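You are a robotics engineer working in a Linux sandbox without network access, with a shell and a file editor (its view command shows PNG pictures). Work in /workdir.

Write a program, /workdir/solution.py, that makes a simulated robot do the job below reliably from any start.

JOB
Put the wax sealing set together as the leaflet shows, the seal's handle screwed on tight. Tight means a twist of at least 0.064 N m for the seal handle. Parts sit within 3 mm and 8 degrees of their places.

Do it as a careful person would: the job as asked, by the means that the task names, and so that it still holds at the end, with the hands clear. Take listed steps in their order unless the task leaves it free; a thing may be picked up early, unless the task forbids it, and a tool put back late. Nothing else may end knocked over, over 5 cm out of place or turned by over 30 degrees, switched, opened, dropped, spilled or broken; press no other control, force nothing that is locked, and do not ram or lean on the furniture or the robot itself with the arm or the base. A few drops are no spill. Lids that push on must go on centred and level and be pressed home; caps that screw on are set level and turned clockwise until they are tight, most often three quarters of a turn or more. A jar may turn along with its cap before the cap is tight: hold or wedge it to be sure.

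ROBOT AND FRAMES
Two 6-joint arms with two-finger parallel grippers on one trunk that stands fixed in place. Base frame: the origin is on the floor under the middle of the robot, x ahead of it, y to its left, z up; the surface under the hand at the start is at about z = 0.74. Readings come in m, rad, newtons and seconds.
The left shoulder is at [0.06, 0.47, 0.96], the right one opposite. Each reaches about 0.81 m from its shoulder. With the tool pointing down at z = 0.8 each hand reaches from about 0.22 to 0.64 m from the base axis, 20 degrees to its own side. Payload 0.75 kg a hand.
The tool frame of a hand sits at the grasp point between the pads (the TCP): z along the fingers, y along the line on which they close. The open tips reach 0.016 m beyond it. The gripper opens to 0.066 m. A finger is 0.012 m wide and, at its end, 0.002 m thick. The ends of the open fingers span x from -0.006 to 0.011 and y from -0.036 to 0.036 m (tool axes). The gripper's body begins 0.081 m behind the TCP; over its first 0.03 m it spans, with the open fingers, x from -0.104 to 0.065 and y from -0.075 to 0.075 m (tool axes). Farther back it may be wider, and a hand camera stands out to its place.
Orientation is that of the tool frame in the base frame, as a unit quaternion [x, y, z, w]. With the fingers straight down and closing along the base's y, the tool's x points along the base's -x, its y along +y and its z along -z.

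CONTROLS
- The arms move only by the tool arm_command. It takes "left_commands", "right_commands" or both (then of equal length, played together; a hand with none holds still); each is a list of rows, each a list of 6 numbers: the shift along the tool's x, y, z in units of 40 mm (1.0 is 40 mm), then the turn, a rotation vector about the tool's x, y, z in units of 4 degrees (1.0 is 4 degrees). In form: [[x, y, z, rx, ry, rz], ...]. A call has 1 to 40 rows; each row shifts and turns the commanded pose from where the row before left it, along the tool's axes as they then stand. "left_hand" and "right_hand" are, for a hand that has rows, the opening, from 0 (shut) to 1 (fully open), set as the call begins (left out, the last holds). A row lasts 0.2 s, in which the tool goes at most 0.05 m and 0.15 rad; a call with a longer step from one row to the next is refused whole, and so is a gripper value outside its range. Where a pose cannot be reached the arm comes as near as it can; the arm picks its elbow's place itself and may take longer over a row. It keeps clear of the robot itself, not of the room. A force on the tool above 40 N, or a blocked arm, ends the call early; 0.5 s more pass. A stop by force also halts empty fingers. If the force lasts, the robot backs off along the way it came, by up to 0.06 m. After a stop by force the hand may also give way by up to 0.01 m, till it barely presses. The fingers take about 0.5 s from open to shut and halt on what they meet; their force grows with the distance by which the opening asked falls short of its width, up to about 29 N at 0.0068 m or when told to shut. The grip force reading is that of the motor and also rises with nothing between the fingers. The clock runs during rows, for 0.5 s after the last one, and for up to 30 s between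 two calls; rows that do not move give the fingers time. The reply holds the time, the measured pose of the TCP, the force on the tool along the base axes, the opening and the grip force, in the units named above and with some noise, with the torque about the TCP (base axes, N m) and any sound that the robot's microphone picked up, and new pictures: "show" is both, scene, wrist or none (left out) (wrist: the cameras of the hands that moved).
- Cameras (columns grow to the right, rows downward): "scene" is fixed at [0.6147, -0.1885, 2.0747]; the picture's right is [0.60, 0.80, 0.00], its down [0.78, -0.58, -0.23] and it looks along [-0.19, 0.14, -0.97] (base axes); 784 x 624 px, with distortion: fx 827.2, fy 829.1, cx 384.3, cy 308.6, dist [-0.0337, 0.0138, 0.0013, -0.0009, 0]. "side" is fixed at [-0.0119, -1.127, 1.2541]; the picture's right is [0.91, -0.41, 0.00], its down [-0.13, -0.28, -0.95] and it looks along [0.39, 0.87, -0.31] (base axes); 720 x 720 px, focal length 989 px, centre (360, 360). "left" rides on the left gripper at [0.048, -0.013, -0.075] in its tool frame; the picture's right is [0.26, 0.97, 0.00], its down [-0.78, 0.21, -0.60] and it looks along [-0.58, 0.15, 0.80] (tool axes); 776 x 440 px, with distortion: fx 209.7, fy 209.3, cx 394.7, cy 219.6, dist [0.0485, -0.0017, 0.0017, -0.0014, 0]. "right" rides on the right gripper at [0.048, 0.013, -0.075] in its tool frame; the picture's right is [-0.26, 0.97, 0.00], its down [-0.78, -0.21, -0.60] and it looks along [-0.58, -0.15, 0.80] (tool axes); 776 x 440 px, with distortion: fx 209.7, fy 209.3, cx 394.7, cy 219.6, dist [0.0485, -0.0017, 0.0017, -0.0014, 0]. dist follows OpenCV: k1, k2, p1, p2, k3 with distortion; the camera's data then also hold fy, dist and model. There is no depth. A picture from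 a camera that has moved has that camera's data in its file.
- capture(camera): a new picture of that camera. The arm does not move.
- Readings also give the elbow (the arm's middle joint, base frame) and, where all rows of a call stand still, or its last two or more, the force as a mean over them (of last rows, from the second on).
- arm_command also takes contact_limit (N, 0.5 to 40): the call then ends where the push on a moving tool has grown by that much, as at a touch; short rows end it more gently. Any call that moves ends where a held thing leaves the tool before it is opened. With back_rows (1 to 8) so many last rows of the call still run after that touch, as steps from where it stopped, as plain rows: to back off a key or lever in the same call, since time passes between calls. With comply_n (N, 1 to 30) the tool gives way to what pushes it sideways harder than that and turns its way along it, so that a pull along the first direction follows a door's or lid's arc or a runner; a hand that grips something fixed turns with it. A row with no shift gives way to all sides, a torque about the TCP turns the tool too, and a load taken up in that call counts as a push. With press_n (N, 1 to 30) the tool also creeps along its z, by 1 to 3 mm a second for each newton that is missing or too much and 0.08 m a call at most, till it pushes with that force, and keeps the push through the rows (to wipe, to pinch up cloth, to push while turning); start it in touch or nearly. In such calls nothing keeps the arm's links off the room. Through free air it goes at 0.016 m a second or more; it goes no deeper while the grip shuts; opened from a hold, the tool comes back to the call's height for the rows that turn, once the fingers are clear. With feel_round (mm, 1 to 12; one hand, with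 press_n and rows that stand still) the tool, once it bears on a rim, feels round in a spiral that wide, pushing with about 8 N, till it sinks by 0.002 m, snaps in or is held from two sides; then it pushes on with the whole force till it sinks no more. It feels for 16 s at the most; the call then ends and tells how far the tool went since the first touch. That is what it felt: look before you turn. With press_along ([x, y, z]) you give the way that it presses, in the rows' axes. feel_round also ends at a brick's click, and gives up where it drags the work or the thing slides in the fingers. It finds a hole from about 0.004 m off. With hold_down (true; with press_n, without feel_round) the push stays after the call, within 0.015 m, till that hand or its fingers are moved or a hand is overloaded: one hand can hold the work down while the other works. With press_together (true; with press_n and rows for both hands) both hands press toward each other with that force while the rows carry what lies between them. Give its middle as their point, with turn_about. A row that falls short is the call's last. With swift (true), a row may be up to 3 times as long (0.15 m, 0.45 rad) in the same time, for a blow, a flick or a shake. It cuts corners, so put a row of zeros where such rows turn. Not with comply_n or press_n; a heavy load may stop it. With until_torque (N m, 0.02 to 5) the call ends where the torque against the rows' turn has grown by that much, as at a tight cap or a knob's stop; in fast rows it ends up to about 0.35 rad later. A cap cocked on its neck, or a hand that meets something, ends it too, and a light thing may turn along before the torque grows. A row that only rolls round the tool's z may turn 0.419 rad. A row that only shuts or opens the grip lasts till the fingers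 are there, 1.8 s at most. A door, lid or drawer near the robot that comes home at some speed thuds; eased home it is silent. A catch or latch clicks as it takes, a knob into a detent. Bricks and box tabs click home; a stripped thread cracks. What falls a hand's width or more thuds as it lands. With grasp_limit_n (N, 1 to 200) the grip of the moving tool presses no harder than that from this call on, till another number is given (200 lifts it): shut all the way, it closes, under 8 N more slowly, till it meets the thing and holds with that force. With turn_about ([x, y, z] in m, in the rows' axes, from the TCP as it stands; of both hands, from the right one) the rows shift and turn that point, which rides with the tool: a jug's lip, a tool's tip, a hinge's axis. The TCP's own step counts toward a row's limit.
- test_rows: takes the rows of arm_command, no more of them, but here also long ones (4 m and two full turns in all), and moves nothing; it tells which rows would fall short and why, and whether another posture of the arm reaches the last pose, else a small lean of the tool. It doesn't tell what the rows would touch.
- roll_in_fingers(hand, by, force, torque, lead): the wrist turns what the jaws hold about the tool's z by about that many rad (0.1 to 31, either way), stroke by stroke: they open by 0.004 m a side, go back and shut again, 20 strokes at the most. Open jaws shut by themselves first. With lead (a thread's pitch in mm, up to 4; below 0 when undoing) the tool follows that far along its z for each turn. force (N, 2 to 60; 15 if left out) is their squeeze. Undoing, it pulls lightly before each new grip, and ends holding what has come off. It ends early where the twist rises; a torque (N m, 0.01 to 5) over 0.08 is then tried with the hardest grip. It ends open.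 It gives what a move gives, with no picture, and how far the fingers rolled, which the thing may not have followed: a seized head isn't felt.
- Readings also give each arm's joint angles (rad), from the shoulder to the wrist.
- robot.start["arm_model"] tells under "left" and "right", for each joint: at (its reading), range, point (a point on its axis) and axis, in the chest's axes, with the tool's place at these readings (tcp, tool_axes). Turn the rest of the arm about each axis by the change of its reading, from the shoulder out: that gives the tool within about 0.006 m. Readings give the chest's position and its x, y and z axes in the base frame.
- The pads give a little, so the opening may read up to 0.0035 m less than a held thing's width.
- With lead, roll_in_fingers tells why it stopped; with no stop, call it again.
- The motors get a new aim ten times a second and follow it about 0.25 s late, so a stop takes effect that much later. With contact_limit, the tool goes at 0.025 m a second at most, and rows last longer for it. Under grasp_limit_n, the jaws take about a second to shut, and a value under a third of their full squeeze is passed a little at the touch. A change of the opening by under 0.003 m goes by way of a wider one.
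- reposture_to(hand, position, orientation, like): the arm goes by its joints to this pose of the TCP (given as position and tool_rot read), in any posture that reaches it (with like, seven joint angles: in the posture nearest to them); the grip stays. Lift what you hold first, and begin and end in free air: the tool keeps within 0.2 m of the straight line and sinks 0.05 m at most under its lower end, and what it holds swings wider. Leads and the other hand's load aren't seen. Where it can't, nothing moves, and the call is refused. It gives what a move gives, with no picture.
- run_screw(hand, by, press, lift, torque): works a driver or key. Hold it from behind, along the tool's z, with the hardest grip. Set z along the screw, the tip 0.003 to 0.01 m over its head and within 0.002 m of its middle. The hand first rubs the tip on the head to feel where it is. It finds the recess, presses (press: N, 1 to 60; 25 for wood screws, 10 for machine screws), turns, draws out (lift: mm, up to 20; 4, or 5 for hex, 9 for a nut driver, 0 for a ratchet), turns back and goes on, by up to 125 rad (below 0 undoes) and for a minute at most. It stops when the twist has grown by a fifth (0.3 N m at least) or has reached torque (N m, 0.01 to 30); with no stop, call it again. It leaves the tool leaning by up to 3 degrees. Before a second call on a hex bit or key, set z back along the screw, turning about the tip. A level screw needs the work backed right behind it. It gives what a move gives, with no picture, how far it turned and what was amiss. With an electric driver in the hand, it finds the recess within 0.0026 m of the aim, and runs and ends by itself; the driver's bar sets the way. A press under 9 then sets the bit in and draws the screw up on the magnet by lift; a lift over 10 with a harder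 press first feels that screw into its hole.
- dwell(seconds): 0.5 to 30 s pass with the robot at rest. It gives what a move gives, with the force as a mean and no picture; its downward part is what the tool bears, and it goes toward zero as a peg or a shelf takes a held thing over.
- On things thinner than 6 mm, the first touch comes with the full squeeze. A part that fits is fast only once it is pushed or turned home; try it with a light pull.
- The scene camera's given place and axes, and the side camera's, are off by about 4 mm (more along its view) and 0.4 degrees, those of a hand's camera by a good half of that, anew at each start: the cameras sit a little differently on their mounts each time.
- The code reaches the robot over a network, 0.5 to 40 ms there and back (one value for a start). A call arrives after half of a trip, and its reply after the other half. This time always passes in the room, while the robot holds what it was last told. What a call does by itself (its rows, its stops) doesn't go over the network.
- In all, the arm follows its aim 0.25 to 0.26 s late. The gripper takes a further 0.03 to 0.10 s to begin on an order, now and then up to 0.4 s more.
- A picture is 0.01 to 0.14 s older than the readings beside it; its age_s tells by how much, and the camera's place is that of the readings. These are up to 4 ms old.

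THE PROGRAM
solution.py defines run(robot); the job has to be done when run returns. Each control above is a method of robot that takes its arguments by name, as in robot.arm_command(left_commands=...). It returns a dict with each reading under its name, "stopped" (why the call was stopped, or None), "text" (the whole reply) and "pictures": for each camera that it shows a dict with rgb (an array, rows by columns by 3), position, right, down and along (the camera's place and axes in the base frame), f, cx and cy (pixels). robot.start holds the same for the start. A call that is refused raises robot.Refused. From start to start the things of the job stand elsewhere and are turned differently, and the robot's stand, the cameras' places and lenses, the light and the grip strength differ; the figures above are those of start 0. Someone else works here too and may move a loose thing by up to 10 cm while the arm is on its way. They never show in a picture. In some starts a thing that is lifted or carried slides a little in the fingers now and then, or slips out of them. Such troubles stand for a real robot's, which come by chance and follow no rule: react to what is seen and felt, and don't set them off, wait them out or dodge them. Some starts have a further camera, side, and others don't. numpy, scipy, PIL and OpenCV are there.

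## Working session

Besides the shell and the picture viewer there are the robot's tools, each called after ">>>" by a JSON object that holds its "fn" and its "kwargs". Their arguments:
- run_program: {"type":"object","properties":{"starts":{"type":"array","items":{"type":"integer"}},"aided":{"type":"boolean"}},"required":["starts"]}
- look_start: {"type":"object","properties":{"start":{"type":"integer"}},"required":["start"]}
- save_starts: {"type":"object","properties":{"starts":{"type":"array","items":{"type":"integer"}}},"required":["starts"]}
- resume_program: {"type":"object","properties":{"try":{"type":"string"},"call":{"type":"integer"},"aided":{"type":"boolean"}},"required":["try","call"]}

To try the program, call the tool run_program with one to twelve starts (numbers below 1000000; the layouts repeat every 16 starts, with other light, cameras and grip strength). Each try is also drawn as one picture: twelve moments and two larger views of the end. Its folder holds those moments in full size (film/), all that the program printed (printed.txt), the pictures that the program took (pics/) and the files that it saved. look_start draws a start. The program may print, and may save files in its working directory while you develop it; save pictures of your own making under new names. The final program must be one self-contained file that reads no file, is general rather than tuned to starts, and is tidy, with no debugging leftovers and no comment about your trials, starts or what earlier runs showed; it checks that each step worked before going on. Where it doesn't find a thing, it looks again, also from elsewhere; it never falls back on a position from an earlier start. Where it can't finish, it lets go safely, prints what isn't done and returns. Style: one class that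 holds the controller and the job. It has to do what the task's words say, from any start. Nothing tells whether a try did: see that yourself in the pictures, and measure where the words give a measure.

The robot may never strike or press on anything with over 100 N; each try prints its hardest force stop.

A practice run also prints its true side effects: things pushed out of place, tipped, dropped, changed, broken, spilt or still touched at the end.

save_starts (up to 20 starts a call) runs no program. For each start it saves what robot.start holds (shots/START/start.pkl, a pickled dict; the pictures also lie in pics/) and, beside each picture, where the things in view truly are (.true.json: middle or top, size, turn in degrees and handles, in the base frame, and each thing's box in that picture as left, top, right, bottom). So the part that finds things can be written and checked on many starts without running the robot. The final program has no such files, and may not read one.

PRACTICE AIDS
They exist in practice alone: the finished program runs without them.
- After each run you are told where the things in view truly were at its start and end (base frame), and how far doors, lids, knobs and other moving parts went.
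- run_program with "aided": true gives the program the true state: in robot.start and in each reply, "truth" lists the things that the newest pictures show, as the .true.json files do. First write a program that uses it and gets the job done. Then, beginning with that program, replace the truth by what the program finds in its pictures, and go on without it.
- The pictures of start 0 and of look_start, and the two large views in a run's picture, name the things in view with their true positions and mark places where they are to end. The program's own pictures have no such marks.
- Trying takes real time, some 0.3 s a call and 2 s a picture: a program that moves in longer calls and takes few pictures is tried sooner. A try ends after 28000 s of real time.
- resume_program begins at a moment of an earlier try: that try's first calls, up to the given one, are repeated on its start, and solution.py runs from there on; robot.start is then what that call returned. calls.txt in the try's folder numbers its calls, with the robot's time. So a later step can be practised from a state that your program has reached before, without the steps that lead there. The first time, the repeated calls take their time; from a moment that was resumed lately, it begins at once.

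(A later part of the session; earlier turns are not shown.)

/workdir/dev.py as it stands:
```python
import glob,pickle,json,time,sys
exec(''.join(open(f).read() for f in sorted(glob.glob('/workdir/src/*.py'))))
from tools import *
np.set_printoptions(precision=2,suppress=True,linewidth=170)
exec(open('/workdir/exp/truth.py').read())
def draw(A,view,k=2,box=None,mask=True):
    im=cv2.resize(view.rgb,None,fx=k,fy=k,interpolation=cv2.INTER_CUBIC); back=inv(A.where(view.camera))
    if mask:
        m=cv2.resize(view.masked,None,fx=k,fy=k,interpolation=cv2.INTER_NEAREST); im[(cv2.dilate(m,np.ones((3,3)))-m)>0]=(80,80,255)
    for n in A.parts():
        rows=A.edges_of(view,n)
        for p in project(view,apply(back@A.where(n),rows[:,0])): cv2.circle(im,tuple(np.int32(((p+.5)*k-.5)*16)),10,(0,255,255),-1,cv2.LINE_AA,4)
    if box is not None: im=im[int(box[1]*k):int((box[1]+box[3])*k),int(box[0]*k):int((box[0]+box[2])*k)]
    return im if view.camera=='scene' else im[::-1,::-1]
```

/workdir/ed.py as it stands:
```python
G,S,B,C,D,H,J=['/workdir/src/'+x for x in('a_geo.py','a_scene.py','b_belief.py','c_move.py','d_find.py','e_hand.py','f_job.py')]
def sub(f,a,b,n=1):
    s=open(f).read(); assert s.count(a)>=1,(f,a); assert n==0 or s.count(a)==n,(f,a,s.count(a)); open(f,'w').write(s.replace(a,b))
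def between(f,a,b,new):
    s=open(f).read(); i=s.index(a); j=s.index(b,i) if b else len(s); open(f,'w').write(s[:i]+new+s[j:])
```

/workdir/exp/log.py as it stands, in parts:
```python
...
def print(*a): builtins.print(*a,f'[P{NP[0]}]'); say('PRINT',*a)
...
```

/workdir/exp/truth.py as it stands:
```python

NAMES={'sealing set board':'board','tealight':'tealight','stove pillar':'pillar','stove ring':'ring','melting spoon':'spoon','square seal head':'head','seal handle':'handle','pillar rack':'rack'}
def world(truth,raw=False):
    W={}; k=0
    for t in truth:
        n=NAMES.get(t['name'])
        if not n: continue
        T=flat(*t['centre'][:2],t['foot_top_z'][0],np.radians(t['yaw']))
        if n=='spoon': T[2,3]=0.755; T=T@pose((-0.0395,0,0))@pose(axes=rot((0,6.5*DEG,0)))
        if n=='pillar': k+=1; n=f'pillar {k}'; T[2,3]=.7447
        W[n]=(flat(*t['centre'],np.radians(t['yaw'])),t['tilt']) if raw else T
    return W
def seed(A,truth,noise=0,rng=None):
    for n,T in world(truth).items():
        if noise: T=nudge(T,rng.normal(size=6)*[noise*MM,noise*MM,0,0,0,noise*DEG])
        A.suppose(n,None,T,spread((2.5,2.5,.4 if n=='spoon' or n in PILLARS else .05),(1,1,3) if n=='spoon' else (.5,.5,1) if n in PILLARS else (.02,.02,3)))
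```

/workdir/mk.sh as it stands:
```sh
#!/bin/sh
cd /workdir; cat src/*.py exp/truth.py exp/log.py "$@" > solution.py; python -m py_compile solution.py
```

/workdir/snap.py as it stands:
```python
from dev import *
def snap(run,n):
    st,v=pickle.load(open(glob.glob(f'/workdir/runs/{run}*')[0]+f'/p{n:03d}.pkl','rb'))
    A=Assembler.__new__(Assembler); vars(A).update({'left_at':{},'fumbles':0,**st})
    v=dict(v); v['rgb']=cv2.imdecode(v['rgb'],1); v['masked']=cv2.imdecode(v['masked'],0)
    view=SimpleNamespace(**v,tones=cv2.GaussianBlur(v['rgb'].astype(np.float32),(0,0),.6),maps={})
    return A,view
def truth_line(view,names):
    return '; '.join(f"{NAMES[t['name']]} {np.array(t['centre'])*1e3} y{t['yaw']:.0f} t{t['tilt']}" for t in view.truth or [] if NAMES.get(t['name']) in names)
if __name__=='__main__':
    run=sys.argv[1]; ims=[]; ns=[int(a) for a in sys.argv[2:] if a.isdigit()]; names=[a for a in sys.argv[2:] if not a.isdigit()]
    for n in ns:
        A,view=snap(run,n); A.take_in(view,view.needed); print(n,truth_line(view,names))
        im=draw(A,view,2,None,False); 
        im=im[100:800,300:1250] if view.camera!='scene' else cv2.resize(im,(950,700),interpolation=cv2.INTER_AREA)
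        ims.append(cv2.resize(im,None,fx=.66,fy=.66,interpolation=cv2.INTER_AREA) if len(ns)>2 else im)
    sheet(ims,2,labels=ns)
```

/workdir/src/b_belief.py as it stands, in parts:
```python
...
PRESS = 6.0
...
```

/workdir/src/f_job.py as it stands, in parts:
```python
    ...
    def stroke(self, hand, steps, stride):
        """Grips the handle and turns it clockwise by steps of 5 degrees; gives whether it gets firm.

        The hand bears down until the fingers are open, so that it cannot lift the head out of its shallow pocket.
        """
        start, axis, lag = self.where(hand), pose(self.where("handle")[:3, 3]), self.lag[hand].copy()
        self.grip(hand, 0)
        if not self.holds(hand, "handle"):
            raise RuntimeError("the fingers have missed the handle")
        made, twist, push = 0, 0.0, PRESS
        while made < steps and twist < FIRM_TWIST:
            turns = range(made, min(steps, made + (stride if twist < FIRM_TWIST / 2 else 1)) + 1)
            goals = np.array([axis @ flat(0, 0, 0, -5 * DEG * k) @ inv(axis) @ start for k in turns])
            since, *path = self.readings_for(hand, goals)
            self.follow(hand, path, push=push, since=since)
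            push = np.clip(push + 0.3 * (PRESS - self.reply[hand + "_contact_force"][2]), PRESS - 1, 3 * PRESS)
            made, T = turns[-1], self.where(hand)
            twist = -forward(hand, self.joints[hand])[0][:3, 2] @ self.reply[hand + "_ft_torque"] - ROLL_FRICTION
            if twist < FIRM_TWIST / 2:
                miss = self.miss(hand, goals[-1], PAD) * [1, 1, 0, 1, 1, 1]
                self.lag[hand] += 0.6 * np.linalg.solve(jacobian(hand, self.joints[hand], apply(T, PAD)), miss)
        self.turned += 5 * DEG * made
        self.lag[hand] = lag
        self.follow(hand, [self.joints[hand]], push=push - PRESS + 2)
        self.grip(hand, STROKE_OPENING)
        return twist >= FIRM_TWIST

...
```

```bash
cd /workdir && export OMP_NUM_THREADS=1 OPENBLAS_NUM_THREADS=1; cat > /tmp/e.py <<'E'
import sys; sys.path.insert(0,'/workdir')
from ed import *
sub(J,"PRESS - 1, 3 * PRESS)","PRESS, 3 * PRESS)")
sub(J,"push=push - PRESS + 2)","push=push - PRESS + 1)")
E
python /tmp/e.py; ./mk.sh; awk 'length>122' src/*.py
```

```text
(no output)
```

>>> {"fn": "run_program", "kwargs": {"starts": [135,146,147,149,150,151,152,153,155,156,163,172], "aided": true}}

```text
start 135: the program ran to its end; ended at 1023 s after 709 calls; force stops 0; side effects: none; picture: runs/033_start135/film.png
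truly, at the start (base frame, m): sealing set board middle [0.52, 0.003, 0.747], turned -90.0 degrees; tealight middle [0.489, 0.216, 0.747], turned 53.0 degrees; stove pillar middle [0.403, 0.176, 0.773], turned -92.0 degrees; stove pillar middle [0.401, 0.13, 0.773], turned -92.0 degrees; stove pillar middle [0.399, 0.084, 0.773], turned -92.0 degrees; stove ring middle [0.491, -0.225, 0.745], turned -129.0 degrees; melting spoon middle [0.351, -0.201, 0.748], turned -96.0 degrees; square seal head middle [0.367, -0.07, 0.75], turned 110.0 degrees; seal handle middle [0.425, 0.275, 0.773], turned -82.0 degrees; pillar rack middle [0.4, 0.107, 0.746], turned -92.0 degrees; letter-m type block middle [0.426, 0.33, 0.752], turned -87.0 degrees; letter-u type block middle [0.511, 0.335, 0.752], turned -94.0 degrees; letter-t type block middle [0.411, 0.41, 0.752], turned -85.0 degrees; letter-w type block middle [0.376, 0.483, 0.752], turned -86.0 degrees; sealing set leaflet middle [0.685, -0.053, 0.873], turned -88.0 degrees; maple washi roll middle [0.306, -0.454, 0.755], turned -90.0 degrees
truly, at the end (base frame, m): sealing set board middle [0.521, 0.002, 0.747], turned -91.0 degrees; tealight middle [0.522, 0.037, 0.759], turned 12.0 degrees; stove pillar middle [0.505, 0.012, 0.775], turned -102.0 degrees; stove pillar middle [0.553, 0.037, 0.775], turned -122.0 degrees; stove pillar middle [0.507, 0.065, 0.775], turned -90.0 degrees; stove ring middle [0.522, 0.039, 0.801], turned 149.0 degrees; melting spoon middle [0.498, 0.006, 0.805], turned -126.0 degrees; square seal head middle [0.52, -0.052, 0.761], turned 176.0 degrees; seal handle middle [0.52, -0.052, 0.797], turned -130.0 degrees; maple washi roll middle [0.306, -0.454, 0.755], turned -90.0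 degrees; spotted washi roll middle [0.306, -0.527, 0.747], turned -90.0 degrees; letter-w type block middle [0.376, 0.483, 0.752], turned -86.0 degrees; daisy washi roll middle [0.379, -0.454, 0.747], turned -90.0 degrees; locking wedge middle [0.361, 0.55, 0.75], turned -10.0 degrees; maple washi roll middle [0.379, -0.527, 0.747], turned -90.0 degrees; letter-t type block middle [0.411, 0.41, 0.752], turned -85.0 degrees
The set is together and the handle is tight. [P102]

start 146: the program ran to its end; ended at 1017 s after 711 calls; force stops 0; side effects: none; picture: runs/033_start146/film.png
truly, at the start (base frame, m): sealing set board middle [0.509, -0.031, 0.747], turned -87.0 degrees; tealight middle [0.523, 0.11, 0.747], turned 34.0 degrees; stove pillar middle [0.341, 0.156, 0.773], turned -90.0 degrees; stove pillar middle [0.342, 0.11, 0.773], turned -90.0 degrees; stove pillar middle [0.342, 0.064, 0.773], turned -90.0 degrees; stove ring middle [0.524, -0.198, 0.745], turned -144.0 degrees; melting spoon middle [0.382, -0.176, 0.748], turned -110.0 degrees; square seal head middle [0.384, -0.067, 0.75], turned -164.0 degrees; seal handle middle [0.483, 0.187, 0.773], turned 101.0 degrees; letter-m type block middle [0.426, 0.33, 0.752], turned -87.0 degrees; letter-u type block middle [0.511, 0.335, 0.752], turned -94.0 degrees; pillar rack middle [0.342, 0.087, 0.746], turned -90.0 degrees; letter-t type block middle [0.411, 0.41, 0.752], turned -85.0 degrees; letter-w type block middle [0.376, 0.483, 0.752], turned -86.0 degrees; type holder middle [0.516, 0.505, 0.753], turned -90.0 degrees; sealing set leaflet middle [0.695, -0.025, 0.873], turned -90.0 degrees
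truly, at the end (base frame, m): sealing set board middle [0.511, -0.029, 0.747], turned -87.0 degrees; tealight middle [0.509, 0.006, 0.759], turned 14.0 degrees; stove pillar middle [0.54, 0.008, 0.775], turned -28.0 degrees; stove pillar middle [0.495, -0.021, 0.775], turned -101.0 degrees; stove pillar middle [0.492, 0.033, 0.775], turned -79.0 degrees; stove ring middle [0.509, 0.007, 0.801], turned -86.0 degrees; melting spoon middle [0.488, -0.027, 0.805], turned -122.0 degrees; square seal head middle [0.514, -0.083, 0.761], turned -90.0 degrees; seal handle middle [0.514, -0.083, 0.797], turned 57.0 degrees; maple washi roll middle [0.306, -0.454, 0.755], turned -90.0 degrees; spotted washi roll middle [0.306, -0.527, 0.747], turned -90.0 degrees; letter-w type block middle [0.376, 0.483, 0.752], turned -86.0 degrees; locking wedge middle [0.361, 0.55, 0.75], turned -10.0 degrees; daisy washi roll middle [0.379, -0.454, 0.747], turned -90.0 degrees; maple washi roll middle [0.379, -0.527, 0.747], turned -90.0 degrees; letter-t type block middle [0.411, 0.41, 0.752], turned -85.0 degrees
The set is together and the handle is tight. [P101]

start 147: the program ran to its end; ended at 956 s after 662 calls; force stops 0; side effects: none; picture: runs/033_start147/film.png
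truly, at the start (base frame, m): sealing set board middle [0.481, -0.012, 0.747], turned -91.0 degrees; tealight middle [0.514, 0.221, 0.747], turned 50.0 degrees; stove pillar middle [0.376, 0.168, 0.773], turned -94.0 degrees; stove pillar middle [0.373, 0.122, 0.773], turned -94.0 degrees; stove pillar middle [0.37, 0.076, 0.773], turned -94.0 degrees; stove ring middle [0.526, -0.19, 0.745], turned -70.0 degrees; melting spoon middle [0.353, -0.206, 0.748], turned -86.0 degrees; square seal head middle [0.439, -0.139, 0.75], turned 122.0 degrees; seal handle middle [0.369, 0.239, 0.773], turned 117.0 degrees; pillar rack middle [0.372, 0.099, 0.746], turned -94.0 degrees; letter-m type block middle [0.426, 0.33, 0.752], turned -87.0 degrees; sealing set leaflet middle [0.695, -0.025, 0.873], turned -90.0 degrees; letter-u type block middle [0.511, 0.335, 0.752], turned -94.0 degrees; letter-t type block middle [0.411, 0.41, 0.752], turned -85.0 degrees
truly, at the end (base frame, m): sealing set board middle [0.48, -0.013, 0.747], turned -93.0 degrees; tealight middle [0.482, 0.022, 0.759], turned 31.0 degrees; stove pillar middle [0.465, -0.003, 0.775], turned -95.0 degrees; stove pillar middle [0.468, 0.05, 0.775], turned -93.0 degrees; stove pillar middle [0.513, 0.021, 0.775], turned -92.0 degrees; stove ring middle [0.481, 0.023, 0.801], turned -93.0 degrees; melting spoon middle [0.456, -0.009, 0.805], turned -128.0 degrees; square seal head middle [0.477, -0.067, 0.761], turned 174.0 degrees; seal handle middle [0.477, -0.067, 0.797], turned 85.0 degrees; maple washi roll middle [0.306, -0.454, 0.755], turned -90.0 degrees; spotted washi roll middle [0.306, -0.527, 0.747], turned -90.0 degrees; letter-w type block middle [0.376, 0.483, 0.752], turned -86.0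 degrees; locking wedge middle [0.361, 0.55, 0.75], turned -10.0 degrees; daisy washi roll middle [0.379, -0.454, 0.747], turned -90.0 degrees; letter-t type block middle [0.411, 0.41, 0.752], turned -85.0 degrees; maple washi roll middle [0.379, -0.527, 0.747], turned -90.0 degrees
The set is together and the handle is tight. [P99]

start 149: the program ran to its end; ended at 1032 s after 689 calls; force stops 0; side effects: none; picture: runs/033_start149/film.png
truly, at the start (base frame, m): sealing set board middle [0.491, -0.031, 0.747], turned -86.0 degrees; tealight middle [0.576, 0.254, 0.747], turned -122.0 degrees; stove pillar middle [0.376, 0.181, 0.773], turned -84.0 degrees; stove pillar middle [0.381, 0.135, 0.773], turned -84.0 degrees; stove pillar middle [0.386, 0.089, 0.773], turned -84.0 degrees; stove ring middle [0.462, -0.187, 0.745], turned 84.0 degrees; melting spoon middle [0.373, -0.113, 0.748], turned -84.0 degrees; square seal head middle [0.549, -0.277, 0.75], turned -51.0 degrees; seal handle middle [0.546, 0.112, 0.773], turned -148.0 degrees; pillar rack middle [0.383, 0.112, 0.746], turned -84.0 degrees; letter-m type block middle [0.426, 0.33, 0.752], turned -87.0 degrees; letter-u type block middle [0.511, 0.335, 0.752], turned -94.0 degrees; letter-t type block middle [0.411, 0.41, 0.752], turned -85.0 degrees; letter-w type block middle [0.376, 0.483, 0.752], turned -86.0 degrees; locking wedge middle [0.361, 0.55, 0.75], turned -10.0 degrees; type holder middle [0.516, 0.505, 0.753], turned -90.0 degrees
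truly, at the end (base frame, m): sealing set board middle [0.493, -0.03, 0.747], turned -86.0 degrees; tealight middle [0.49, 0.005, 0.759], turned -168.0 degrees; stove pillar middle [0.521, 0.009, 0.775], turned -41.0 degrees; stove pillar middle [0.472, 0.032, 0.775], turned -71.0 degrees; stove pillar middle [0.476, -0.022, 0.775], turned -96.0 degrees; stove ring middle [0.49, 0.006, 0.801], turned 155.0 degrees; melting spoon middle [0.471, -0.027, 0.805], turned -121.0 degrees; square seal head middle [0.497, -0.083, 0.761], turned 1.0 degrees; seal handle middle [0.497, -0.083, 0.797], turned 165.0 degrees; maple washi roll middle [0.306, -0.454, 0.755], turned -90.0 degrees; spotted washi roll middle [0.306, -0.527, 0.747], turned -90.0 degrees; daisy washi roll middle [0.379, -0.454, 0.747], turned -90.0 degrees; letter-w type block middle [0.376, 0.483, 0.752], turned -86.0 degrees; maple washi roll middle [0.379, -0.527, 0.747], turned -90.0 degrees; locking wedge middle [0.361, 0.55, 0.75], turned -10.0 degrees; striped washi roll middle [0.306, -0.6, 0.747], turned -90.0 degrees
Step failed: not where it should be: ring [P46]
The set is together and the handle is tight. [P105]

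start 150: the program ran to its end; ended at 1017 s after 704 calls; force stops 0; side effects: none; picture: runs/033_start150/film.png
truly, at the start (base frame, m): sealing set board middle [0.524, -0.127, 0.747], turned -81.0 degrees; tealight middle [0.548, 0.113, 0.747], turned 115.0 degrees; stove pillar middle [0.403, -0.026, 0.773], turned -87.0 degrees; stove pillar middle [0.406, -0.072, 0.773], turned -87.0 degrees; stove pillar middle [0.408, -0.118, 0.773], turned -87.0 degrees; stove ring middle [0.46, -0.293, 0.745], turned -10.0 degrees; melting spoon middle [0.358, -0.285, 0.748], turned -102.0 degrees; square seal head middle [0.427, 0.136, 0.75], turned -174.0 degrees; seal handle middle [0.538, 0.014, 0.773], turned 79.0 degrees; starry washi roll middle [0.452, -0.554, 0.747], turned -90.0 degrees; letter-m type block middle [0.426, 0.23, 0.752], turned -87.0 degrees; pillar rack middle [0.407, -0.095, 0.746], turned -87.0 degrees; daisy washi roll middle [0.379, -0.554, 0.747], turned -90.0 degrees; maple washi roll middle [0.306, -0.554, 0.755], turned -90.0 degrees; letter-u type block middle [0.511, 0.235, 0.752], turned -94.0 degrees; sealing set leaflet middle [0.695, -0.125, 0.873], turned -90.0 degrees
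truly, at the end (base frame, m): sealing set board middle [0.527, -0.124, 0.747], turned -82.0 degrees; tealight middle [0.522, -0.088, 0.759], turned 66.0 degrees; stove pillar middle [0.51, -0.117, 0.775], turned -97.0 degrees; stove pillar middle [0.503, -0.063, 0.775], turned -96.0 degrees; stove pillar middle [0.553, -0.084, 0.775], turned -94.0 degrees; stove ring middle [0.522, -0.088, 0.801], turned 37.0 degrees; melting spoon middle [0.505, -0.123, 0.805], turned -117.0 degrees; square seal head middle [0.534, -0.177, 0.761], turned -85.0 degrees; seal handle middle [0.534, -0.177, 0.797], turned 85.0 degrees; locking wedge middle [0.361, 0.45, 0.75], turned -10.0 degrees; maple washi roll middle [0.306, -0.554, 0.755], turned -90.0 degrees; letter-w type block middle [0.376, 0.383, 0.752], turned -86.0 degrees; letter-v type block middle [0.431, 0.445, 0.752], turned -95.0 degrees; daisy washi roll middle [0.379, -0.554, 0.747], turned -90.0 degrees; spotted washi roll middle [0.306, -0.627, 0.747], turned -90.0 degrees; letter-t type block middle [0.411, 0.31, 0.752], turned -85.0 degrees
The set is together and the handle is tight. [P108]

start 151: the program ran to its end; ended at 1024 s after 718 calls; force stops 0; side effects: none; picture: runs/033_start151/film.png
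truly, at the start (base frame, m): sealing set board middle [0.52, 0.003, 0.747], turned -90.0 degrees; tealight middle [0.489, 0.216, 0.747], turned 53.0 degrees; stove pillar middle [0.403, 0.176, 0.773], turned -92.0 degrees; stove pillar middle [0.401, 0.13, 0.773], turned -92.0 degrees; stove pillar middle [0.399, 0.084, 0.773], turned -92.0 degrees; stove ring middle [0.491, -0.225, 0.745], turned -129.0 degrees; melting spoon middle [0.351, -0.201, 0.748], turned -96.0 degrees; square seal head middle [0.367, -0.07, 0.75], turned 110.0 degrees; seal handle middle [0.425, 0.275, 0.773], turned -82.0 degrees; pillar rack middle [0.4, 0.107, 0.746], turned -92.0 degrees; letter-m type block middle [0.426, 0.33, 0.752], turned -87.0 degrees; sealing set leaflet middle [0.685, -0.053, 0.873], turned -88.0 degrees; letter-u type block middle [0.511, 0.335, 0.752], turned -94.0 degrees; letter-t type block middle [0.411, 0.41, 0.752], turned -85.0 degrees; daisy washi roll middle [0.379, -0.454, 0.747], turned -90.0 degrees; starry washi roll middle [0.452, -0.454, 0.747], turned -90.0 degrees
truly, at the end (base frame, m): sealing set board middle [0.519, 0.002, 0.747], turned -92.0 degrees; tealight middle [0.521, 0.037, 0.759], turned -11.0 degrees; stove pillar middle [0.504, 0.012, 0.775], turned -105.0 degrees; stove pillar middle [0.551, 0.037, 0.775], turned -121.0 degrees; stove pillar middle [0.505, 0.065, 0.775], turned -92.0 degrees; stove ring middle [0.52, 0.039, 0.801], turned 149.0 degrees; melting spoon middle [0.496, 0.007, 0.805], turned -127.0 degrees; square seal head middle [0.518, -0.052, 0.761], turned 176.0 degrees; seal handle middle [0.518, -0.052, 0.797], turned -152.0 degrees; maple washi roll middle [0.306, -0.454, 0.755], turned -90.0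 degrees; spotted washi roll middle [0.306, -0.527, 0.747], turned -90.0 degrees; letter-w type block middle [0.376, 0.483, 0.752], turned -86.0 degrees; daisy washi roll middle [0.379, -0.454, 0.747], turned -90.0 degrees; maple washi roll middle [0.379, -0.527, 0.747], turned -90.0 degrees; letter-t type block middle [0.411, 0.41, 0.752], turned -85.0 degrees; striped washi roll middle [0.306, -0.6, 0.747], turned -90.0 degrees
The set is together and the handle is tight. [P102]

start 152: the program ran to its end; ended at 975 s after 653 calls; force stops 0; side effects: none; picture: runs/033_start152/film.png
truly, at the start (base frame, m): sealing set board middle [0.49, -0.105, 0.747], turned -106.0 degrees; tealight middle [0.484, 0.145, 0.747], turned 52.0 degrees; stove pillar middle [0.347, 0.055, 0.773], turned -83.0 degrees; stove pillar middle [0.352, 0.01, 0.773], turned -83.0 degrees; stove pillar middle [0.358, -0.036, 0.773], turned -83.0 degrees; stove ring middle [0.481, -0.27, 0.745], turned 0.0 degrees; melting spoon middle [0.377, -0.218, 0.748], turned -98.0 degrees; square seal head middle [0.4, 0.122, 0.75], turned -52.0 degrees; seal handle middle [0.546, 0.116, 0.773], turned 60.0 degrees; pillar rack middle [0.355, -0.013, 0.746], turned -83.0 degrees; letter-m type block middle [0.426, 0.28, 0.752], turned -87.0 degrees; letter-u type block middle [0.511, 0.285, 0.752], turned -94.0 degrees; letter-t type block middle [0.411, 0.36, 0.752], turned -85.0 degrees; sealing set leaflet middle [0.69, -0.091, 0.873], turned -93.0 degrees; maple washi roll middle [0.306, -0.504, 0.755], turned -90.0 degrees; letter-w type block middle [0.376, 0.433, 0.752], turned -86.0 degrees
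truly, at the end (base frame, m): sealing set board middle [0.489, -0.105, 0.747], turned -106.0 degrees; tealight middle [0.499, -0.071, 0.759], turned -59.0 degrees; stove pillar middle [0.491, -0.041, 0.775], turned -106.0 degrees; stove pillar middle [0.476, -0.092, 0.775], turned -106.0 degrees; stove pillar middle [0.529, -0.079, 0.775], turned -91.0 degrees; stove ring middle [0.498, -0.071, 0.801], turned 14.0 degrees; melting spoon middle [0.466, -0.096, 0.805], turned -141.0 degrees; square seal head middle [0.474, -0.157, 0.761], turned -19.0 degrees; seal handle middle [0.474, -0.157, 0.797], turned 65.0 degrees; maple washi roll middle [0.306, -0.504, 0.755], turned -90.0 degrees; letter-w type block middle [0.376, 0.433, 0.752], turned -86.0 degrees; spotted washi roll middle [0.306, -0.577, 0.747], turned -90.0 degrees; daisy washi roll middle [0.379, -0.504, 0.747], turned -90.0 degrees; maple washi roll middle [0.379, -0.577, 0.747], turned -90.0 degrees; letter-t type block middle [0.411, 0.36, 0.752], turned -85.0 degrees; striped washi roll middle [0.306, -0.65, 0.747], turned -90.0 degrees
The set is together and the handle is tight. [P99]

start 153: the program ran to its end; ended at 1018 s after 672 calls; force stops 0; side effects: none; picture: runs/033_start153/film.png
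truly, at the start (base frame, m): sealing set board middle [0.542, 0.114, 0.747], turned 96.0 degrees; tealight middle [0.557, 0.313, 0.747], turned -15.0 degrees; stove pillar middle [0.431, 0.219, 0.773], turned -94.0 degrees; stove pillar middle [0.428, 0.173, 0.773], turned -94.0 degrees; stove pillar middle [0.425, 0.127, 0.773], turned -94.0 degrees; stove ring middle [0.579, -0.068, 0.745], turned -12.0 degrees; melting spoon middle [0.398, -0.093, 0.748], turned -94.0 degrees; square seal head middle [0.496, -0.085, 0.75], turned 76.0 degrees; seal handle middle [0.46, -0.017, 0.773], turned 81.0 degrees; pillar rack middle [0.426, 0.15, 0.746], turned -94.0 degrees; letter-m type block middle [0.476, 0.38, 0.752], turned -87.0 degrees; letter-t type block middle [0.461, 0.46, 0.752], turned -85.0 degrees; letter-u type block middle [0.561, 0.385, 0.752], turned -94.0 degrees; letter-w type block middle [0.426, 0.533, 0.752], turned -86.0 degrees
truly, at the end (base frame, m): sealing set board middle [0.544, 0.114, 0.747], turned 96.0 degrees; tealight middle [0.548, 0.078, 0.759], turned -26.0 degrees; stove pillar middle [0.56, 0.106, 0.775], turned -118.0 degrees; stove pillar middle [0.565, 0.053, 0.775], turned -71.0 degrees; stove pillar middle [0.517, 0.074, 0.775], turned -90.0 degrees; stove ring middle [0.547, 0.078, 0.801], turned -24.0 degrees; melting spoon middle [0.568, 0.113, 0.805], turned 61.0 degrees; square seal head middle [0.538, 0.167, 0.761], turned 93.0 degrees; seal handle middle [0.538, 0.167, 0.797], turned 85.0 degrees; maple washi roll middle [0.356, -0.404, 0.755], turned -90.0 degrees; spotted washi roll middle [0.356, -0.477, 0.747], turned -90.0 degrees; striped washi roll middle [0.356, -0.55, 0.747], turned -90.0 degrees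; letter-w type block middle [0.426, 0.533, 0.752], turned -86.0 degrees; maple washi roll middle [0.429, -0.477, 0.747], turned -90.0 degrees; daisy washi roll middle [0.429, -0.404, 0.747], turned -90.0 degrees; letter-t type block middle [0.461, 0.46, 0.752], turned -85.0 degrees
The set is together and the handle is tight. [P108]

start 155: the program ran to its end; ended at 974 s after 714 calls; force stops 0; side effects: none; picture: runs/033_start155/film.png
truly, at the start (base frame, m): sealing set board middle [0.513, -0.009, 0.747], turned 93.0 degrees; tealight middle [0.559, 0.192, 0.747], turned -72.0 degrees; stove pillar middle [0.408, 0.151, 0.773], turned -92.0 degrees; stove pillar middle [0.406, 0.105, 0.773], turned -92.0 degrees; stove pillar middle [0.404, 0.059, 0.773], turned -92.0 degrees; stove ring middle [0.527, -0.19, 0.745], turned 112.0 degrees; melting spoon middle [0.377, -0.16, 0.748], turned -115.0 degrees; square seal head middle [0.409, -0.257, 0.75], turned 169.0 degrees; seal handle middle [0.34, 0.039, 0.773], turned -110.0 degrees; pillar rack middle [0.405, 0.082, 0.746], turned -92.0 degrees; letter-m type block middle [0.426, 0.33, 0.752], turned -87.0 degrees; letter-u type block middle [0.511, 0.335, 0.752], turned -94.0 degrees; letter-t type block middle [0.411, 0.41, 0.752], turned -85.0 degrees; sealing set leaflet middle [0.697, -0.043, 0.873], turned -90.0 degrees; letter-w type block middle [0.376, 0.483, 0.752], turned -86.0 degrees; maple washi roll middle [0.306, -0.454, 0.755], turned -90.0 degrees
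truly, at the end (base frame, m): sealing set board middle [0.514, -0.007, 0.747], turned 93.0 degrees; tealight middle [0.516, -0.043, 0.759], turned -72.0 degrees; stove pillar middle [0.533, -0.069, 0.775], turned -72.0 degrees; stove pillar middle [0.53, -0.015, 0.775], turned -117.0 degrees; stove pillar middle [0.485, -0.045, 0.775], turned -101.0 degrees; stove ring middle [0.516, -0.043, 0.801], turned 94.0 degrees; melting spoon middle [0.536, -0.01, 0.805], turned 58.0 degrees; square seal head middle [0.512, 0.047, 0.761], turned -90.0 degrees; seal handle middle [0.512, 0.047, 0.797], turned -90.0 degrees; maple washi roll middle [0.306, -0.454, 0.755], turned -90.0 degrees; letter-w type block middle [0.376, 0.483, 0.752], turned -86.0 degrees; spotted washi roll middle [0.306, -0.527, 0.747], turned -90.0 degrees; locking wedge middle [0.361, 0.55, 0.75], turned -10.0 degrees; daisy washi roll middle [0.379, -0.454, 0.747], turned -90.0 degrees; letter-t type block middle [0.411, 0.41, 0.752], turned -85.0 degrees; maple washi roll middle [0.379, -0.527, 0.747], turned -90.0 degrees
The set is together and the handle is tight. [P102]

start 156: the program ran to its end; ended at 2148 s after 943 calls; force stops 0; side effects: none; picture: runs/033_start156/film.png
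truly, at the start (base frame, m): sealing set board middle [0.551, 0.059, 0.747], turned -107.0 degrees; tealight middle [0.527, 0.224, 0.747], turned -20.0 degrees; stove pillar middle [0.418, 0.155, 0.773], turned -90.0 degrees; stove pillar middle [0.418, 0.109, 0.773], turned -90.0 degrees; stove pillar middle [0.418, 0.063, 0.773], turned -90.0 degrees; stove ring middle [0.558, -0.23, 0.745], turned 9.0 degrees; melting spoon middle [0.436, -0.14, 0.748], turned -71.0 degrees; square seal head middle [0.419, 0.231, 0.75], turned -89.0 degrees; seal handle middle [0.461, 0.234, 0.773], turned -4.0 degrees; letter-m type block middle [0.476, 0.33, 0.752], turned -87.0 degrees; pillar rack middle [0.418, 0.086, 0.746], turned -90.0 degrees; letter-t type block middle [0.461, 0.41, 0.752], turned -85.0 degrees; letter-u type block middle [0.561, 0.335, 0.752], turned -94.0 degrees; letter-w type block middle [0.426, 0.483, 0.752], turned -86.0 degrees; locking wedge middle [0.411, 0.55, 0.75], turned -10.0 degrees; type holder middle [0.566, 0.505, 0.753], turned -90.0 degrees
truly, at the end (base frame, m): sealing set board middle [0.552, 0.059, 0.747], turned -108.0 degrees; tealight middle [0.563, 0.093, 0.759], turned -31.0 degrees; stove pillar middle [0.54, 0.073, 0.775], turned -92.0 degrees; stove pillar middle [0.556, 0.123, 0.775], turned -77.0 degrees; stove pillar middle [0.592, 0.084, 0.775], turned -69.0 degrees; stove ring middle [0.563, 0.094, 0.801], turned 12.0 degrees; melting spoon middle [0.53, 0.069, 0.805], turned -142.0 degrees; square seal head middle [0.375, -0.067, 0.752], turned 78.0 degrees; seal handle middle [0.461, 0.234, 0.773], turned -4.0 degrees; maple washi roll middle [0.356, -0.454, 0.755], turned -90.0 degrees; spotted washi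 roll middle [0.356, -0.527, 0.747], turned -90.0 degrees; daisy washi roll middle [0.429, -0.454, 0.747], turned -90.0 degrees; letter-w type block middle [0.426, 0.483, 0.752], turned -86.0 degrees; striped washi roll middle [0.356, -0.6, 0.747], turned -90.0 degrees; locking wedge middle [0.411, 0.55, 0.75], turned -10.0 degrees; maple washi roll middle [0.429, -0.527, 0.747], turned -90.0 degrees
Step failed: stopped in row 2 (left hand): the held thing left the tool; the commanded pose is now the measured one [P18]
Step failed: stopped in row 9 (right hand): the held thing left the tool; the commanded pose is now the measured one [P69]
Step failed: stopped in row 9 (right hand): the held thing left the tool; the commanded pose is now the measured one [P102]
Step failed: not where it should be: head [P106]
Step failed: not where it should be: head [P119]
Step failed: cannot find: head [P129]
Step failed: cannot find: head [P139]
Step failed: cannot find: head [P149]
Step failed: not where it should be: head [P160]
Step failed: cannot find: head [P170]
Step failed: cannot find: head [P180]
Step failed: cannot find: head [P190]
Step failed: cannot find: head [P200]
Not done: head, handle, tightening the handle [P200]

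start 163: the program ran to its end; ended at 1192 s after 816 calls; force stops 0; side effects: none; picture: runs/033_start163/film.png
truly, at the start (base frame, m): sealing set board middle [0.481, -0.012, 0.747], turned -91.0 degrees; tealight middle [0.514, 0.221, 0.747], turned 50.0 degrees; stove pillar middle [0.376, 0.168, 0.773], turned -94.0 degrees; stove pillar middle [0.373, 0.122, 0.773], turned -94.0 degrees; stove pillar middle [0.37, 0.076, 0.773], turned -94.0 degrees; stove ring middle [0.526, -0.19, 0.745], turned -70.0 degrees; melting spoon middle [0.353, -0.206, 0.748], turned -86.0 degrees; square seal head middle [0.439, -0.139, 0.75], turned 122.0 degrees; seal handle middle [0.369, 0.239, 0.773], turned 117.0 degrees; pillar rack middle [0.372, 0.099, 0.746], turned -94.0 degrees; letter-m type block middle [0.426, 0.33, 0.752], turned -87.0 degrees; letter-u type block middle [0.511, 0.335, 0.752], turned -94.0 degrees; letter-t type block middle [0.411, 0.41, 0.752], turned -85.0 degrees; sealing set leaflet middle [0.695, -0.025, 0.873], turned -90.0 degrees; letter-w type block middle [0.376, 0.483, 0.752], turned -86.0 degrees
truly, at the end (base frame, m): sealing set board middle [0.482, -0.012, 0.747], turned -91.0 degrees; tealight middle [0.483, 0.024, 0.759], turned 28.0 degrees; stove pillar middle [0.467, -0.002, 0.775], turned -93.0 degrees; stove pillar middle [0.467, 0.052, 0.775], turned -80.0 degrees; stove pillar middle [0.514, 0.024, 0.775], turned -163.0 degrees; stove ring middle [0.483, 0.024, 0.801], turned -91.0 degrees; melting spoon middle [0.46, -0.006, 0.805], turned -126.0 degrees; square seal head middle [0.481, -0.066, 0.761], turned 176.0 degrees; seal handle middle [0.481, -0.066, 0.797], turned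 40.0 degrees; maple washi roll middle [0.306, -0.454, 0.755], turned -90.0 degrees; letter-w type block middle [0.376, 0.483, 0.752], turned -86.0 degrees; spotted washi roll middle [0.306, -0.527, 0.747], turned -90.0 degrees; locking wedge middle [0.361, 0.55, 0.75], turned -10.0 degrees; daisy washi roll middle [0.379, -0.454, 0.747], turned -90.0 degrees; letter-t type block middle [0.411, 0.41, 0.752], turned -85.0 degrees; maple washi roll middle [0.379, -0.527, 0.747], turned -90.0 degrees
Step failed: not where it should be: ring [P42]
Step failed: the ring does not reach its place as it is held [P53]
The set is together and the handle is tight. [P129]

start 172: the program ran to its end; ended at 1190 s after 800 calls; force stops 0; side effects: none; picture: runs/033_start172/film.png
truly, at the start (base frame, m): sealing set board middle [0.551, 0.059, 0.747], turned -107.0 degrees; tealight middle [0.527, 0.223, 0.747], turned -20.0 degrees; stove pillar middle [0.418, 0.155, 0.773], turned -90.0 degrees; stove pillar middle [0.418, 0.109, 0.773], turned -90.0 degrees; stove pillar middle [0.418, 0.063, 0.773], turned -90.0 degrees; stove ring middle [0.558, -0.23, 0.745], turned 9.0 degrees; melting spoon middle [0.436, -0.14, 0.748], turned -71.0 degrees; square seal head middle [0.419, 0.23, 0.75], turned -89.0 degrees; seal handle middle [0.461, 0.234, 0.773], turned -4.0 degrees; pillar rack middle [0.418, 0.086, 0.746], turned -90.0 degrees; letter-m type block middle [0.476, 0.33, 0.752], turned -87.0 degrees; letter-t type block middle [0.461, 0.41, 0.752], turned -85.0 degrees; letter-u type block middle [0.561, 0.335, 0.752], turned -94.0 degrees; letter-w type block middle [0.426, 0.483, 0.752], turned -86.0 degrees; maple washi roll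 middle [0.356, -0.454, 0.755], turned -90.0 degrees; daisy washi roll middle [0.429, -0.454, 0.747], turned -90.0 degrees
truly, at the end (base frame, m): sealing set board middle [0.553, 0.06, 0.747], turned -111.0 degrees; tealight middle [0.565, 0.093, 0.759], turned -36.0 degrees; stove pillar middle [0.594, 0.083, 0.775], turned -48.0 degrees; stove pillar middle [0.541, 0.073, 0.775], turned -95.0 degrees; stove pillar middle [0.56, 0.124, 0.775], turned -79.0 degrees; stove ring middle [0.565, 0.094, 0.801], turned 130.0 degrees; melting spoon middle [0.532, 0.072, 0.805], turned -145.0 degrees; square seal head middle [0.534, 0.009, 0.761], turned 156.0 degrees; seal handle middle [0.534, 0.009, 0.797], turned 41.0 degrees; maple washi roll middle [0.356, -0.454, 0.755], turned -90.0 degrees; spotted washi roll middle [0.356, -0.527, 0.747], turned -90.0 degrees; daisy washi roll middle [0.429, -0.454, 0.747], turned -90.0 degrees; striped washi roll middle [0.356, -0.6, 0.747], turned -90.0 degrees; letter-w type block middle [0.426, 0.483, 0.752], turned -86.0 degrees; maple washi roll middle [0.429, -0.527, 0.747], turned -90.0 degrees; locking wedge middle [0.411, 0.55, 0.75], turned -10.0 degrees
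Step failed: not where it should be: ring [P42]
The set is together and the handle is tight. [P119]
```

```bash
cd /workdir && export OMP_NUM_THREADS=1 OPENBLAS_NUM_THREADS=1; cp -r src old/src_033; python brief.py 033; n=$(grep -n ">fit head" runs/033_start156/log.txt | head -1 | cut -d: -f1); tail -n +$n runs/033_start156/log.txt | grep -v "^ *c \[\|^ *s \[\|>settle" | cut -c1-190 | sed -n 1,90p
```

```text
033_135  S tea@87l20. pil1@151l25. pil2@210l15. pil3@266l20. rin@319r30. spo@397r15. hea@466r20. han@520l10_T. han@590r15. screw@655r30x26:-----------FF I END 1022
033_146  S tea@88l20. pil1@150l25. pil3@207r25. pil2@275l15. rin@339r25. spo@419r10. hea@473r15. han@531l10_T. han@603r15. screw@675r25x29:----------FF I END 1017
033_147  S tea@89l15. pil1@146l20. pil2@201l5. pil3@246l15. rin@297r20. spo@366r10. hea@421r15. han@477l10_T. han@544r10. screw@621r15x35:--------FF I END 956
033_149  S tea@87l25. pil1@147l25. pil3@203r20.. pil2@296l10. rin@359r15 !where it should be: ring! S rin@397r20. spo@456r5. hea@506r15. han@559l15_T. han@631r5. screw@700r0x37:--------FF I END 1032
033_150  S tea@91l10_T. tea@153r10. pil1@221r15. pil3@272r5. pil2@327r10. rin@372r5. spo@426r0.. hea@488l0_T. hea@551r20. han@622r30. screw@682r0x37:-------FF I END 1017
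033_151  S tea@89l20. pil1@159l25. pil2@216l15. pil3@263l20. rin@313r30. spo@392r15. hea@454r20. han@516l0_T. han@587r15. screw@655r30x27:-------F---FF I END 1023
033_152  S tea@89l35. pil1@158r15. pil2@230r15. pil3@275r5. rin@319r10. spo@369r0. hea@419r35. han@486l20_T. han@555r5. screw@625r0x37:--------FF I END 975
033_153  S tea@88l15. pil2@147l20. pil3@204l15. pil1@259l10. rin@308r45. spo@389r5_T. spo@451l10. hea@523r10_T. hea@597l5. han@663l20. screw@708l0x37:--------FF I END 1017
033_155  S tea@88l30. pil2@148r40. pil3@218r30. pil1@275r15. rin@334r15. spo@383r31. hea@458r0_T. hea@509l20. han@580l15. screw@626l30x27:-----------FF I END 973
033_156  S tea@88l20. pil1@145l25 ! is now the measured one! S pil1@194l25. pil2@253l15. pil3@302l15. rin@351r5_T. rin@416l40. spo@491r35 ! is now the measured one! S spo@561r35. spo@625l20. hea@696l15_T. hea@755r30 ! is now the measured one! S hea@841r30 !where it should be: head! S hea@1024r35 !where it should be: head! S !cannot find: head! S !cannot find: head! S !cannot find: head! S hea@1587r30 !where it should be: head! S !cannot find: head! S !cannot find: head! S !cannot find: head! S !cannot find: head! END 2148
033_163  S tea@89l15. pil1@148l20. pil2@194l5. pil3@240l15. rin@287r20 !where it should be: ring! S rin@325r20.. ! its place as it is held! S rin@405_T. ?pil,pil I pil1@468l20. ?pil I rin@532l15. spo@582r10. hea@659r15. han@707l25_T. han@774r10. screw@840r10x33:---------FF I END 1191
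033_172  S tea@88l20. pil1@159l25. pil2@209l15. pil3@263l20. rin@320r5 !where it should be: ring! S rin@364r5_T. rin@416l35. spo@504r35. hea@578l20_T. hea@654r30. han@722l25. screw@786l40x19:--F------F-------FF I END 1189
>fit head  #476 t696/1214
 plan head cost=inf
 >plan_stopover head [424.6 226.1 740. ]/-0/0  #476 t696/1215
 <plan_stopover cost=2.188 hand=left grasp=[-1.6  0.  25.2]/180/165 width=0.024 end=1 turn=[0. 0. 0.]/0/0 place=[405. -45. 740.]/-37/0
 >take head cost=2.188 hand=left grasp=[-1.6  0.  25.2]/180/165 width=0.024 end=1 turn=[0. 0. 0.]/0/0 place=[405. -45. 740.]/-37/0  #476 t696/1226
  >travel left [423.  226.1 807.3]/180/165 0.066  #476 t696/1226
  P90 #481 rac/179:93 han/119:97 hea/90:92
  P91 #484 hea/178:90 rac/160:99 han/118:99 boa/26:31
  P92 #487 han/231:96 hea/176:87 rac/117:100
  P93 #494 rac/173:98 hea/126:82+77(3mm) han/107:95 boa/93:94
    held head [ 6.  -0.2 26.3] ax[-14.6   0.4] yaw-179.9 on board [-121.6 -176.4   17.9] ax[-0.5 -0.7] yaw108.3 w 0.0234
 <take True
 >put head None [405. -45. 740.]/-37/0  #494 t728/1263
  >travel left [404.3 -44.5 785. ]/143/165  #494 t728/1263
  P94 #499 rac/169:95 boa/145:77 hea/131:84+83 rin/57:91 spo/46:72 pil2/29:97 tea/26:53
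    held head [ 5.8 -0.2 26.8] ax[-14.6   0.5] yaw-179.6 on board [ 140.7 -109.5   21.2] ax[-0.1  0.3] yaw71.4 w 0.0234
  P95 #502 rac/165:95 hea/131:87+87 boa/118:94 spo/35:80 rin/33:91 pil2/31:94 tea/24:62
    held head [ 5.8 -0.2 26.9] ax[-14.7   0.4] yaw-179.9 on board [ 140.8 -112.1    6.8] ax[0.3 0.4] yaw71.7 w 0.0234
  P96 #505 rac/162:94 hea/133:85+86 boa/107:94 spo/36:86 pil2/31:100 tea/24:52 rin/24:96
    held head [ 5.8 -0.2 26.9] ax[-14.8   0.4] yaw-179.9 on board [ 141.6 -112.8    3.7] ax[0.2 0.6] yaw71.3 w 0.0234
  >sink left [403.9 -44.2 767.5]/143/165 [ 5.8 -0.2 26.9] 0 3  #505 t744/1292
  P97 #511 rac/165:99 hea/133:85+85 boa/101:93 spo/32:88 pil2/30:100 tea/24:57
    held head [ 5.9 -0.1 26.9] ax[-14.9   0.5] yaw-179.4 on board [ 141.  -112.1   -0.4] ax[0.1 0.5] yaw70.6 w 0.0234
  P98 #516 hea/178:85+85 rac/165:97 boa/109:91 pil2/30:100 rin/27:96
>fit head  #516 t755/1310
 plan head cost=1.772 hand=right grasp=[-5.8  0.  24.9]/180/150 width=0.024 end=2 turn=[0. 0. 0.]/0/0
 >take head cost=1.772 hand=right grasp=[-5.8  0.  24.9]/180/150 width=0.024 end=2 turn=[0. 0. 0.]/0/0  #516 t755/1310
  >travel left [262.8 460.1 986.5]/-178/180  #516 t755/1310
  >travel right [402.2 -43.5 806. ]/143/151 0.066  #519 t769/1321
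  P99 #523 hea/177:89+89 boa/93:80 rac/62:100 pil3/25:96
  P100 #526 hea/175:93 rac/158:100 boa/67:67
  P101 #529 rac/179:99 hea/172:92 boa/40:68
  P102 #534 rac/176:100 hea/116:85+89 boa/77:75
    held head [ 7.1 -0.2 25. ] ax[-28.6   0.7] yaw-179.0 on board [ 142.9 -110.6    9.7] ax[-1.3  1. ] yaw70.6 w 0.0232
 <take True
 plan head cost=1.089 hand=right grasp=[-6.3 -0.2 25.2]/-180/150 width=0.0232 end=2 turn=[0. 0. 0.]/0/0
 >put head board [54.   0.  10.4]/180/0  #534 t792/1352
  >travel right [536.8  -3.8 797.4]/-108/150  #534 t792/1352
   STOPPED stopped in row 9 (right hand): the held thing left the tool; the commanded pose is now the measured one
   TEXT stopped in row 9 (right hand): the held thing left the tool; the commanded pose is now the measured one
   >anchor right  #535 t797/1358
PRINT Step failed: stopped in row 9 (right hand): the held thing left the tool; the commanded pose is now the measured one
>recover  #536 t798/1358
 >survey  #538 t801/1361
  >travel right [372.2 -89.3 917.8]/-129/175 0.066  #538 t801/1361
  P103 #542 boa/179:96 spo/103:88 rin/100:98 hea/92:21 rac/85:99 han/26:96
  spot head False
  >travel right [ 262.8 -460.1  986.5]/178/180  #542 t808/1370
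  >travel left [376.4  -4.8 917.8]/124/175 0.066  #543 t817/1378
  P104 #547 rac/161:99 spo/144:79 rin/125:97 boa/121:98 hea/92:0 pil3/26:96
  spot head False
  >travel left [262.8 460.1 986.5]/-178/180  #547 t829/1391
  P105 #551 boa/151:95 spo/126:98 rac/124:93 rin/81:73 han/55:93 hea/46:0
  spot head (None, '[381.1 -63.9 740. ] ax[-0.  0.] yaw27.6')
>fit head  #551 t841/1405
 plan head cost=1.821 hand=right grasp=[-0.  -5.8 24.9]/-90/150 width=0.024 end=1 turn=[0. 0. 0.]/0/0
 >take head cost=1.821 hand=right grasp=[-0.  -5.8 24.9]/-90/150 width=0.024 end=1 turn=[0. 0. 0.]/0/0  #551 t841/1406
  >travel right [383.8 -69.1 806.3]/-62/150 0.066  #551 t841/1406
  P106 #555 boa/205:85 hea/178:41 hea/178:37+40+44+43 rac/111:97 tea/33:98 rin/36:83 pil1/30:97 pil3/24:88
PRINT Step failed: not where it should be: head
>recover  #555 t853/1418
 >survey  #556 t857/1421
  >travel right [372.2 -89.3 917.8]/-129/175 0.066  #556 t857/1421
  P107 #559 boa/196:97 spo/104:87 rin/101:97 rac/98:98 hea/58:41 han/39:97 tea/21:89
  spot head False
  >travel right [ 262.8 -460.1  986.5]/178/180  #559 t862/1428
  >travel left [376.4  -4.8 917.8]/124/175 0.066  #560 t871/1435
  P108 #564 rac/161:100 spo/144:83 rin/127:98 boa/118:96 hea/59:37 pil3/26:96
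  spot head False
  >travel left [262.8 460.1 986.5]/-178/180  #564 t882/1447
  P109 #568 boa/150:94 spo/127:98 rac/124:93 rin/81:73 han/55:93 hea/35:51
  spot head False
  >travel left [122.8 599.7 986.5]/174/180  #568 t895/1461
  >travel right [ 122.8 -599.7  986.5]/-174/180  #570 t906/1468
  P110 #574 boa/150:95 spo/127:98 rac/124:93 rin/81:74 han/55:93 hea/35:54
  spot head False
  >travel right [ 262.8 -460.1  986.5]/178/180  #574 t916/1480
  >travel left [510.7 262.1 917.8]/155/175 0.066  #576 t927/1487
  P111 #580 boa/96:98 rac/76:99 han/70:83
  spot head False
  >travel left [517.1 112.5 917.8]/142/175 0.066  #580 t940/1500
  P112 #583 spo/211:91 boa/177:96 rin/131:80 rac/69:97 hea/42:48
  spot head False
  >travel left [262.8 460.1 986.5]/-178/180  #583 t948/1511
  >travel right [ 517.1 -112.5  917.8]/-142/175 0.066  #585 t960/1520
  P113 #589 rac/131:91 boa/104:99(4mm)
  spot head False
  >travel right [ 510.7 -262.1  917.8]/-155/175 0.066  #589 t972/1533
  P114 #592 rac/40:90 boa/34:100
  spot head False
```

```bash
cd /workdir && export OMP_NUM_THREADS=1 OPENBLAS_NUM_THREADS=1; python snap.py 033_start156 102 103 106 107 head; python - <<'E'
import sys; sys.path.insert(0,'/workdir')
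from snap import *
A,v=snap('033_start156',106); print([t for t in v.truth if 'head' in t['name']])
E
```

```text
102 head [403. -43. 760.] y-126 t0
103 head [375. -67. 752.] y78 t90
106 head [375. -67. 752.] y78 t90
107 head [375. -67. 752.] y78 t90
[{'name': 'square seal head', 'centre': [0.375, -0.067, 0.752], 'size': [0.024, 0.024, 0.021], 'yaw': 78.0, 'tilt': 90, 'foot_top_z': [0.74, 0.764]}]
```

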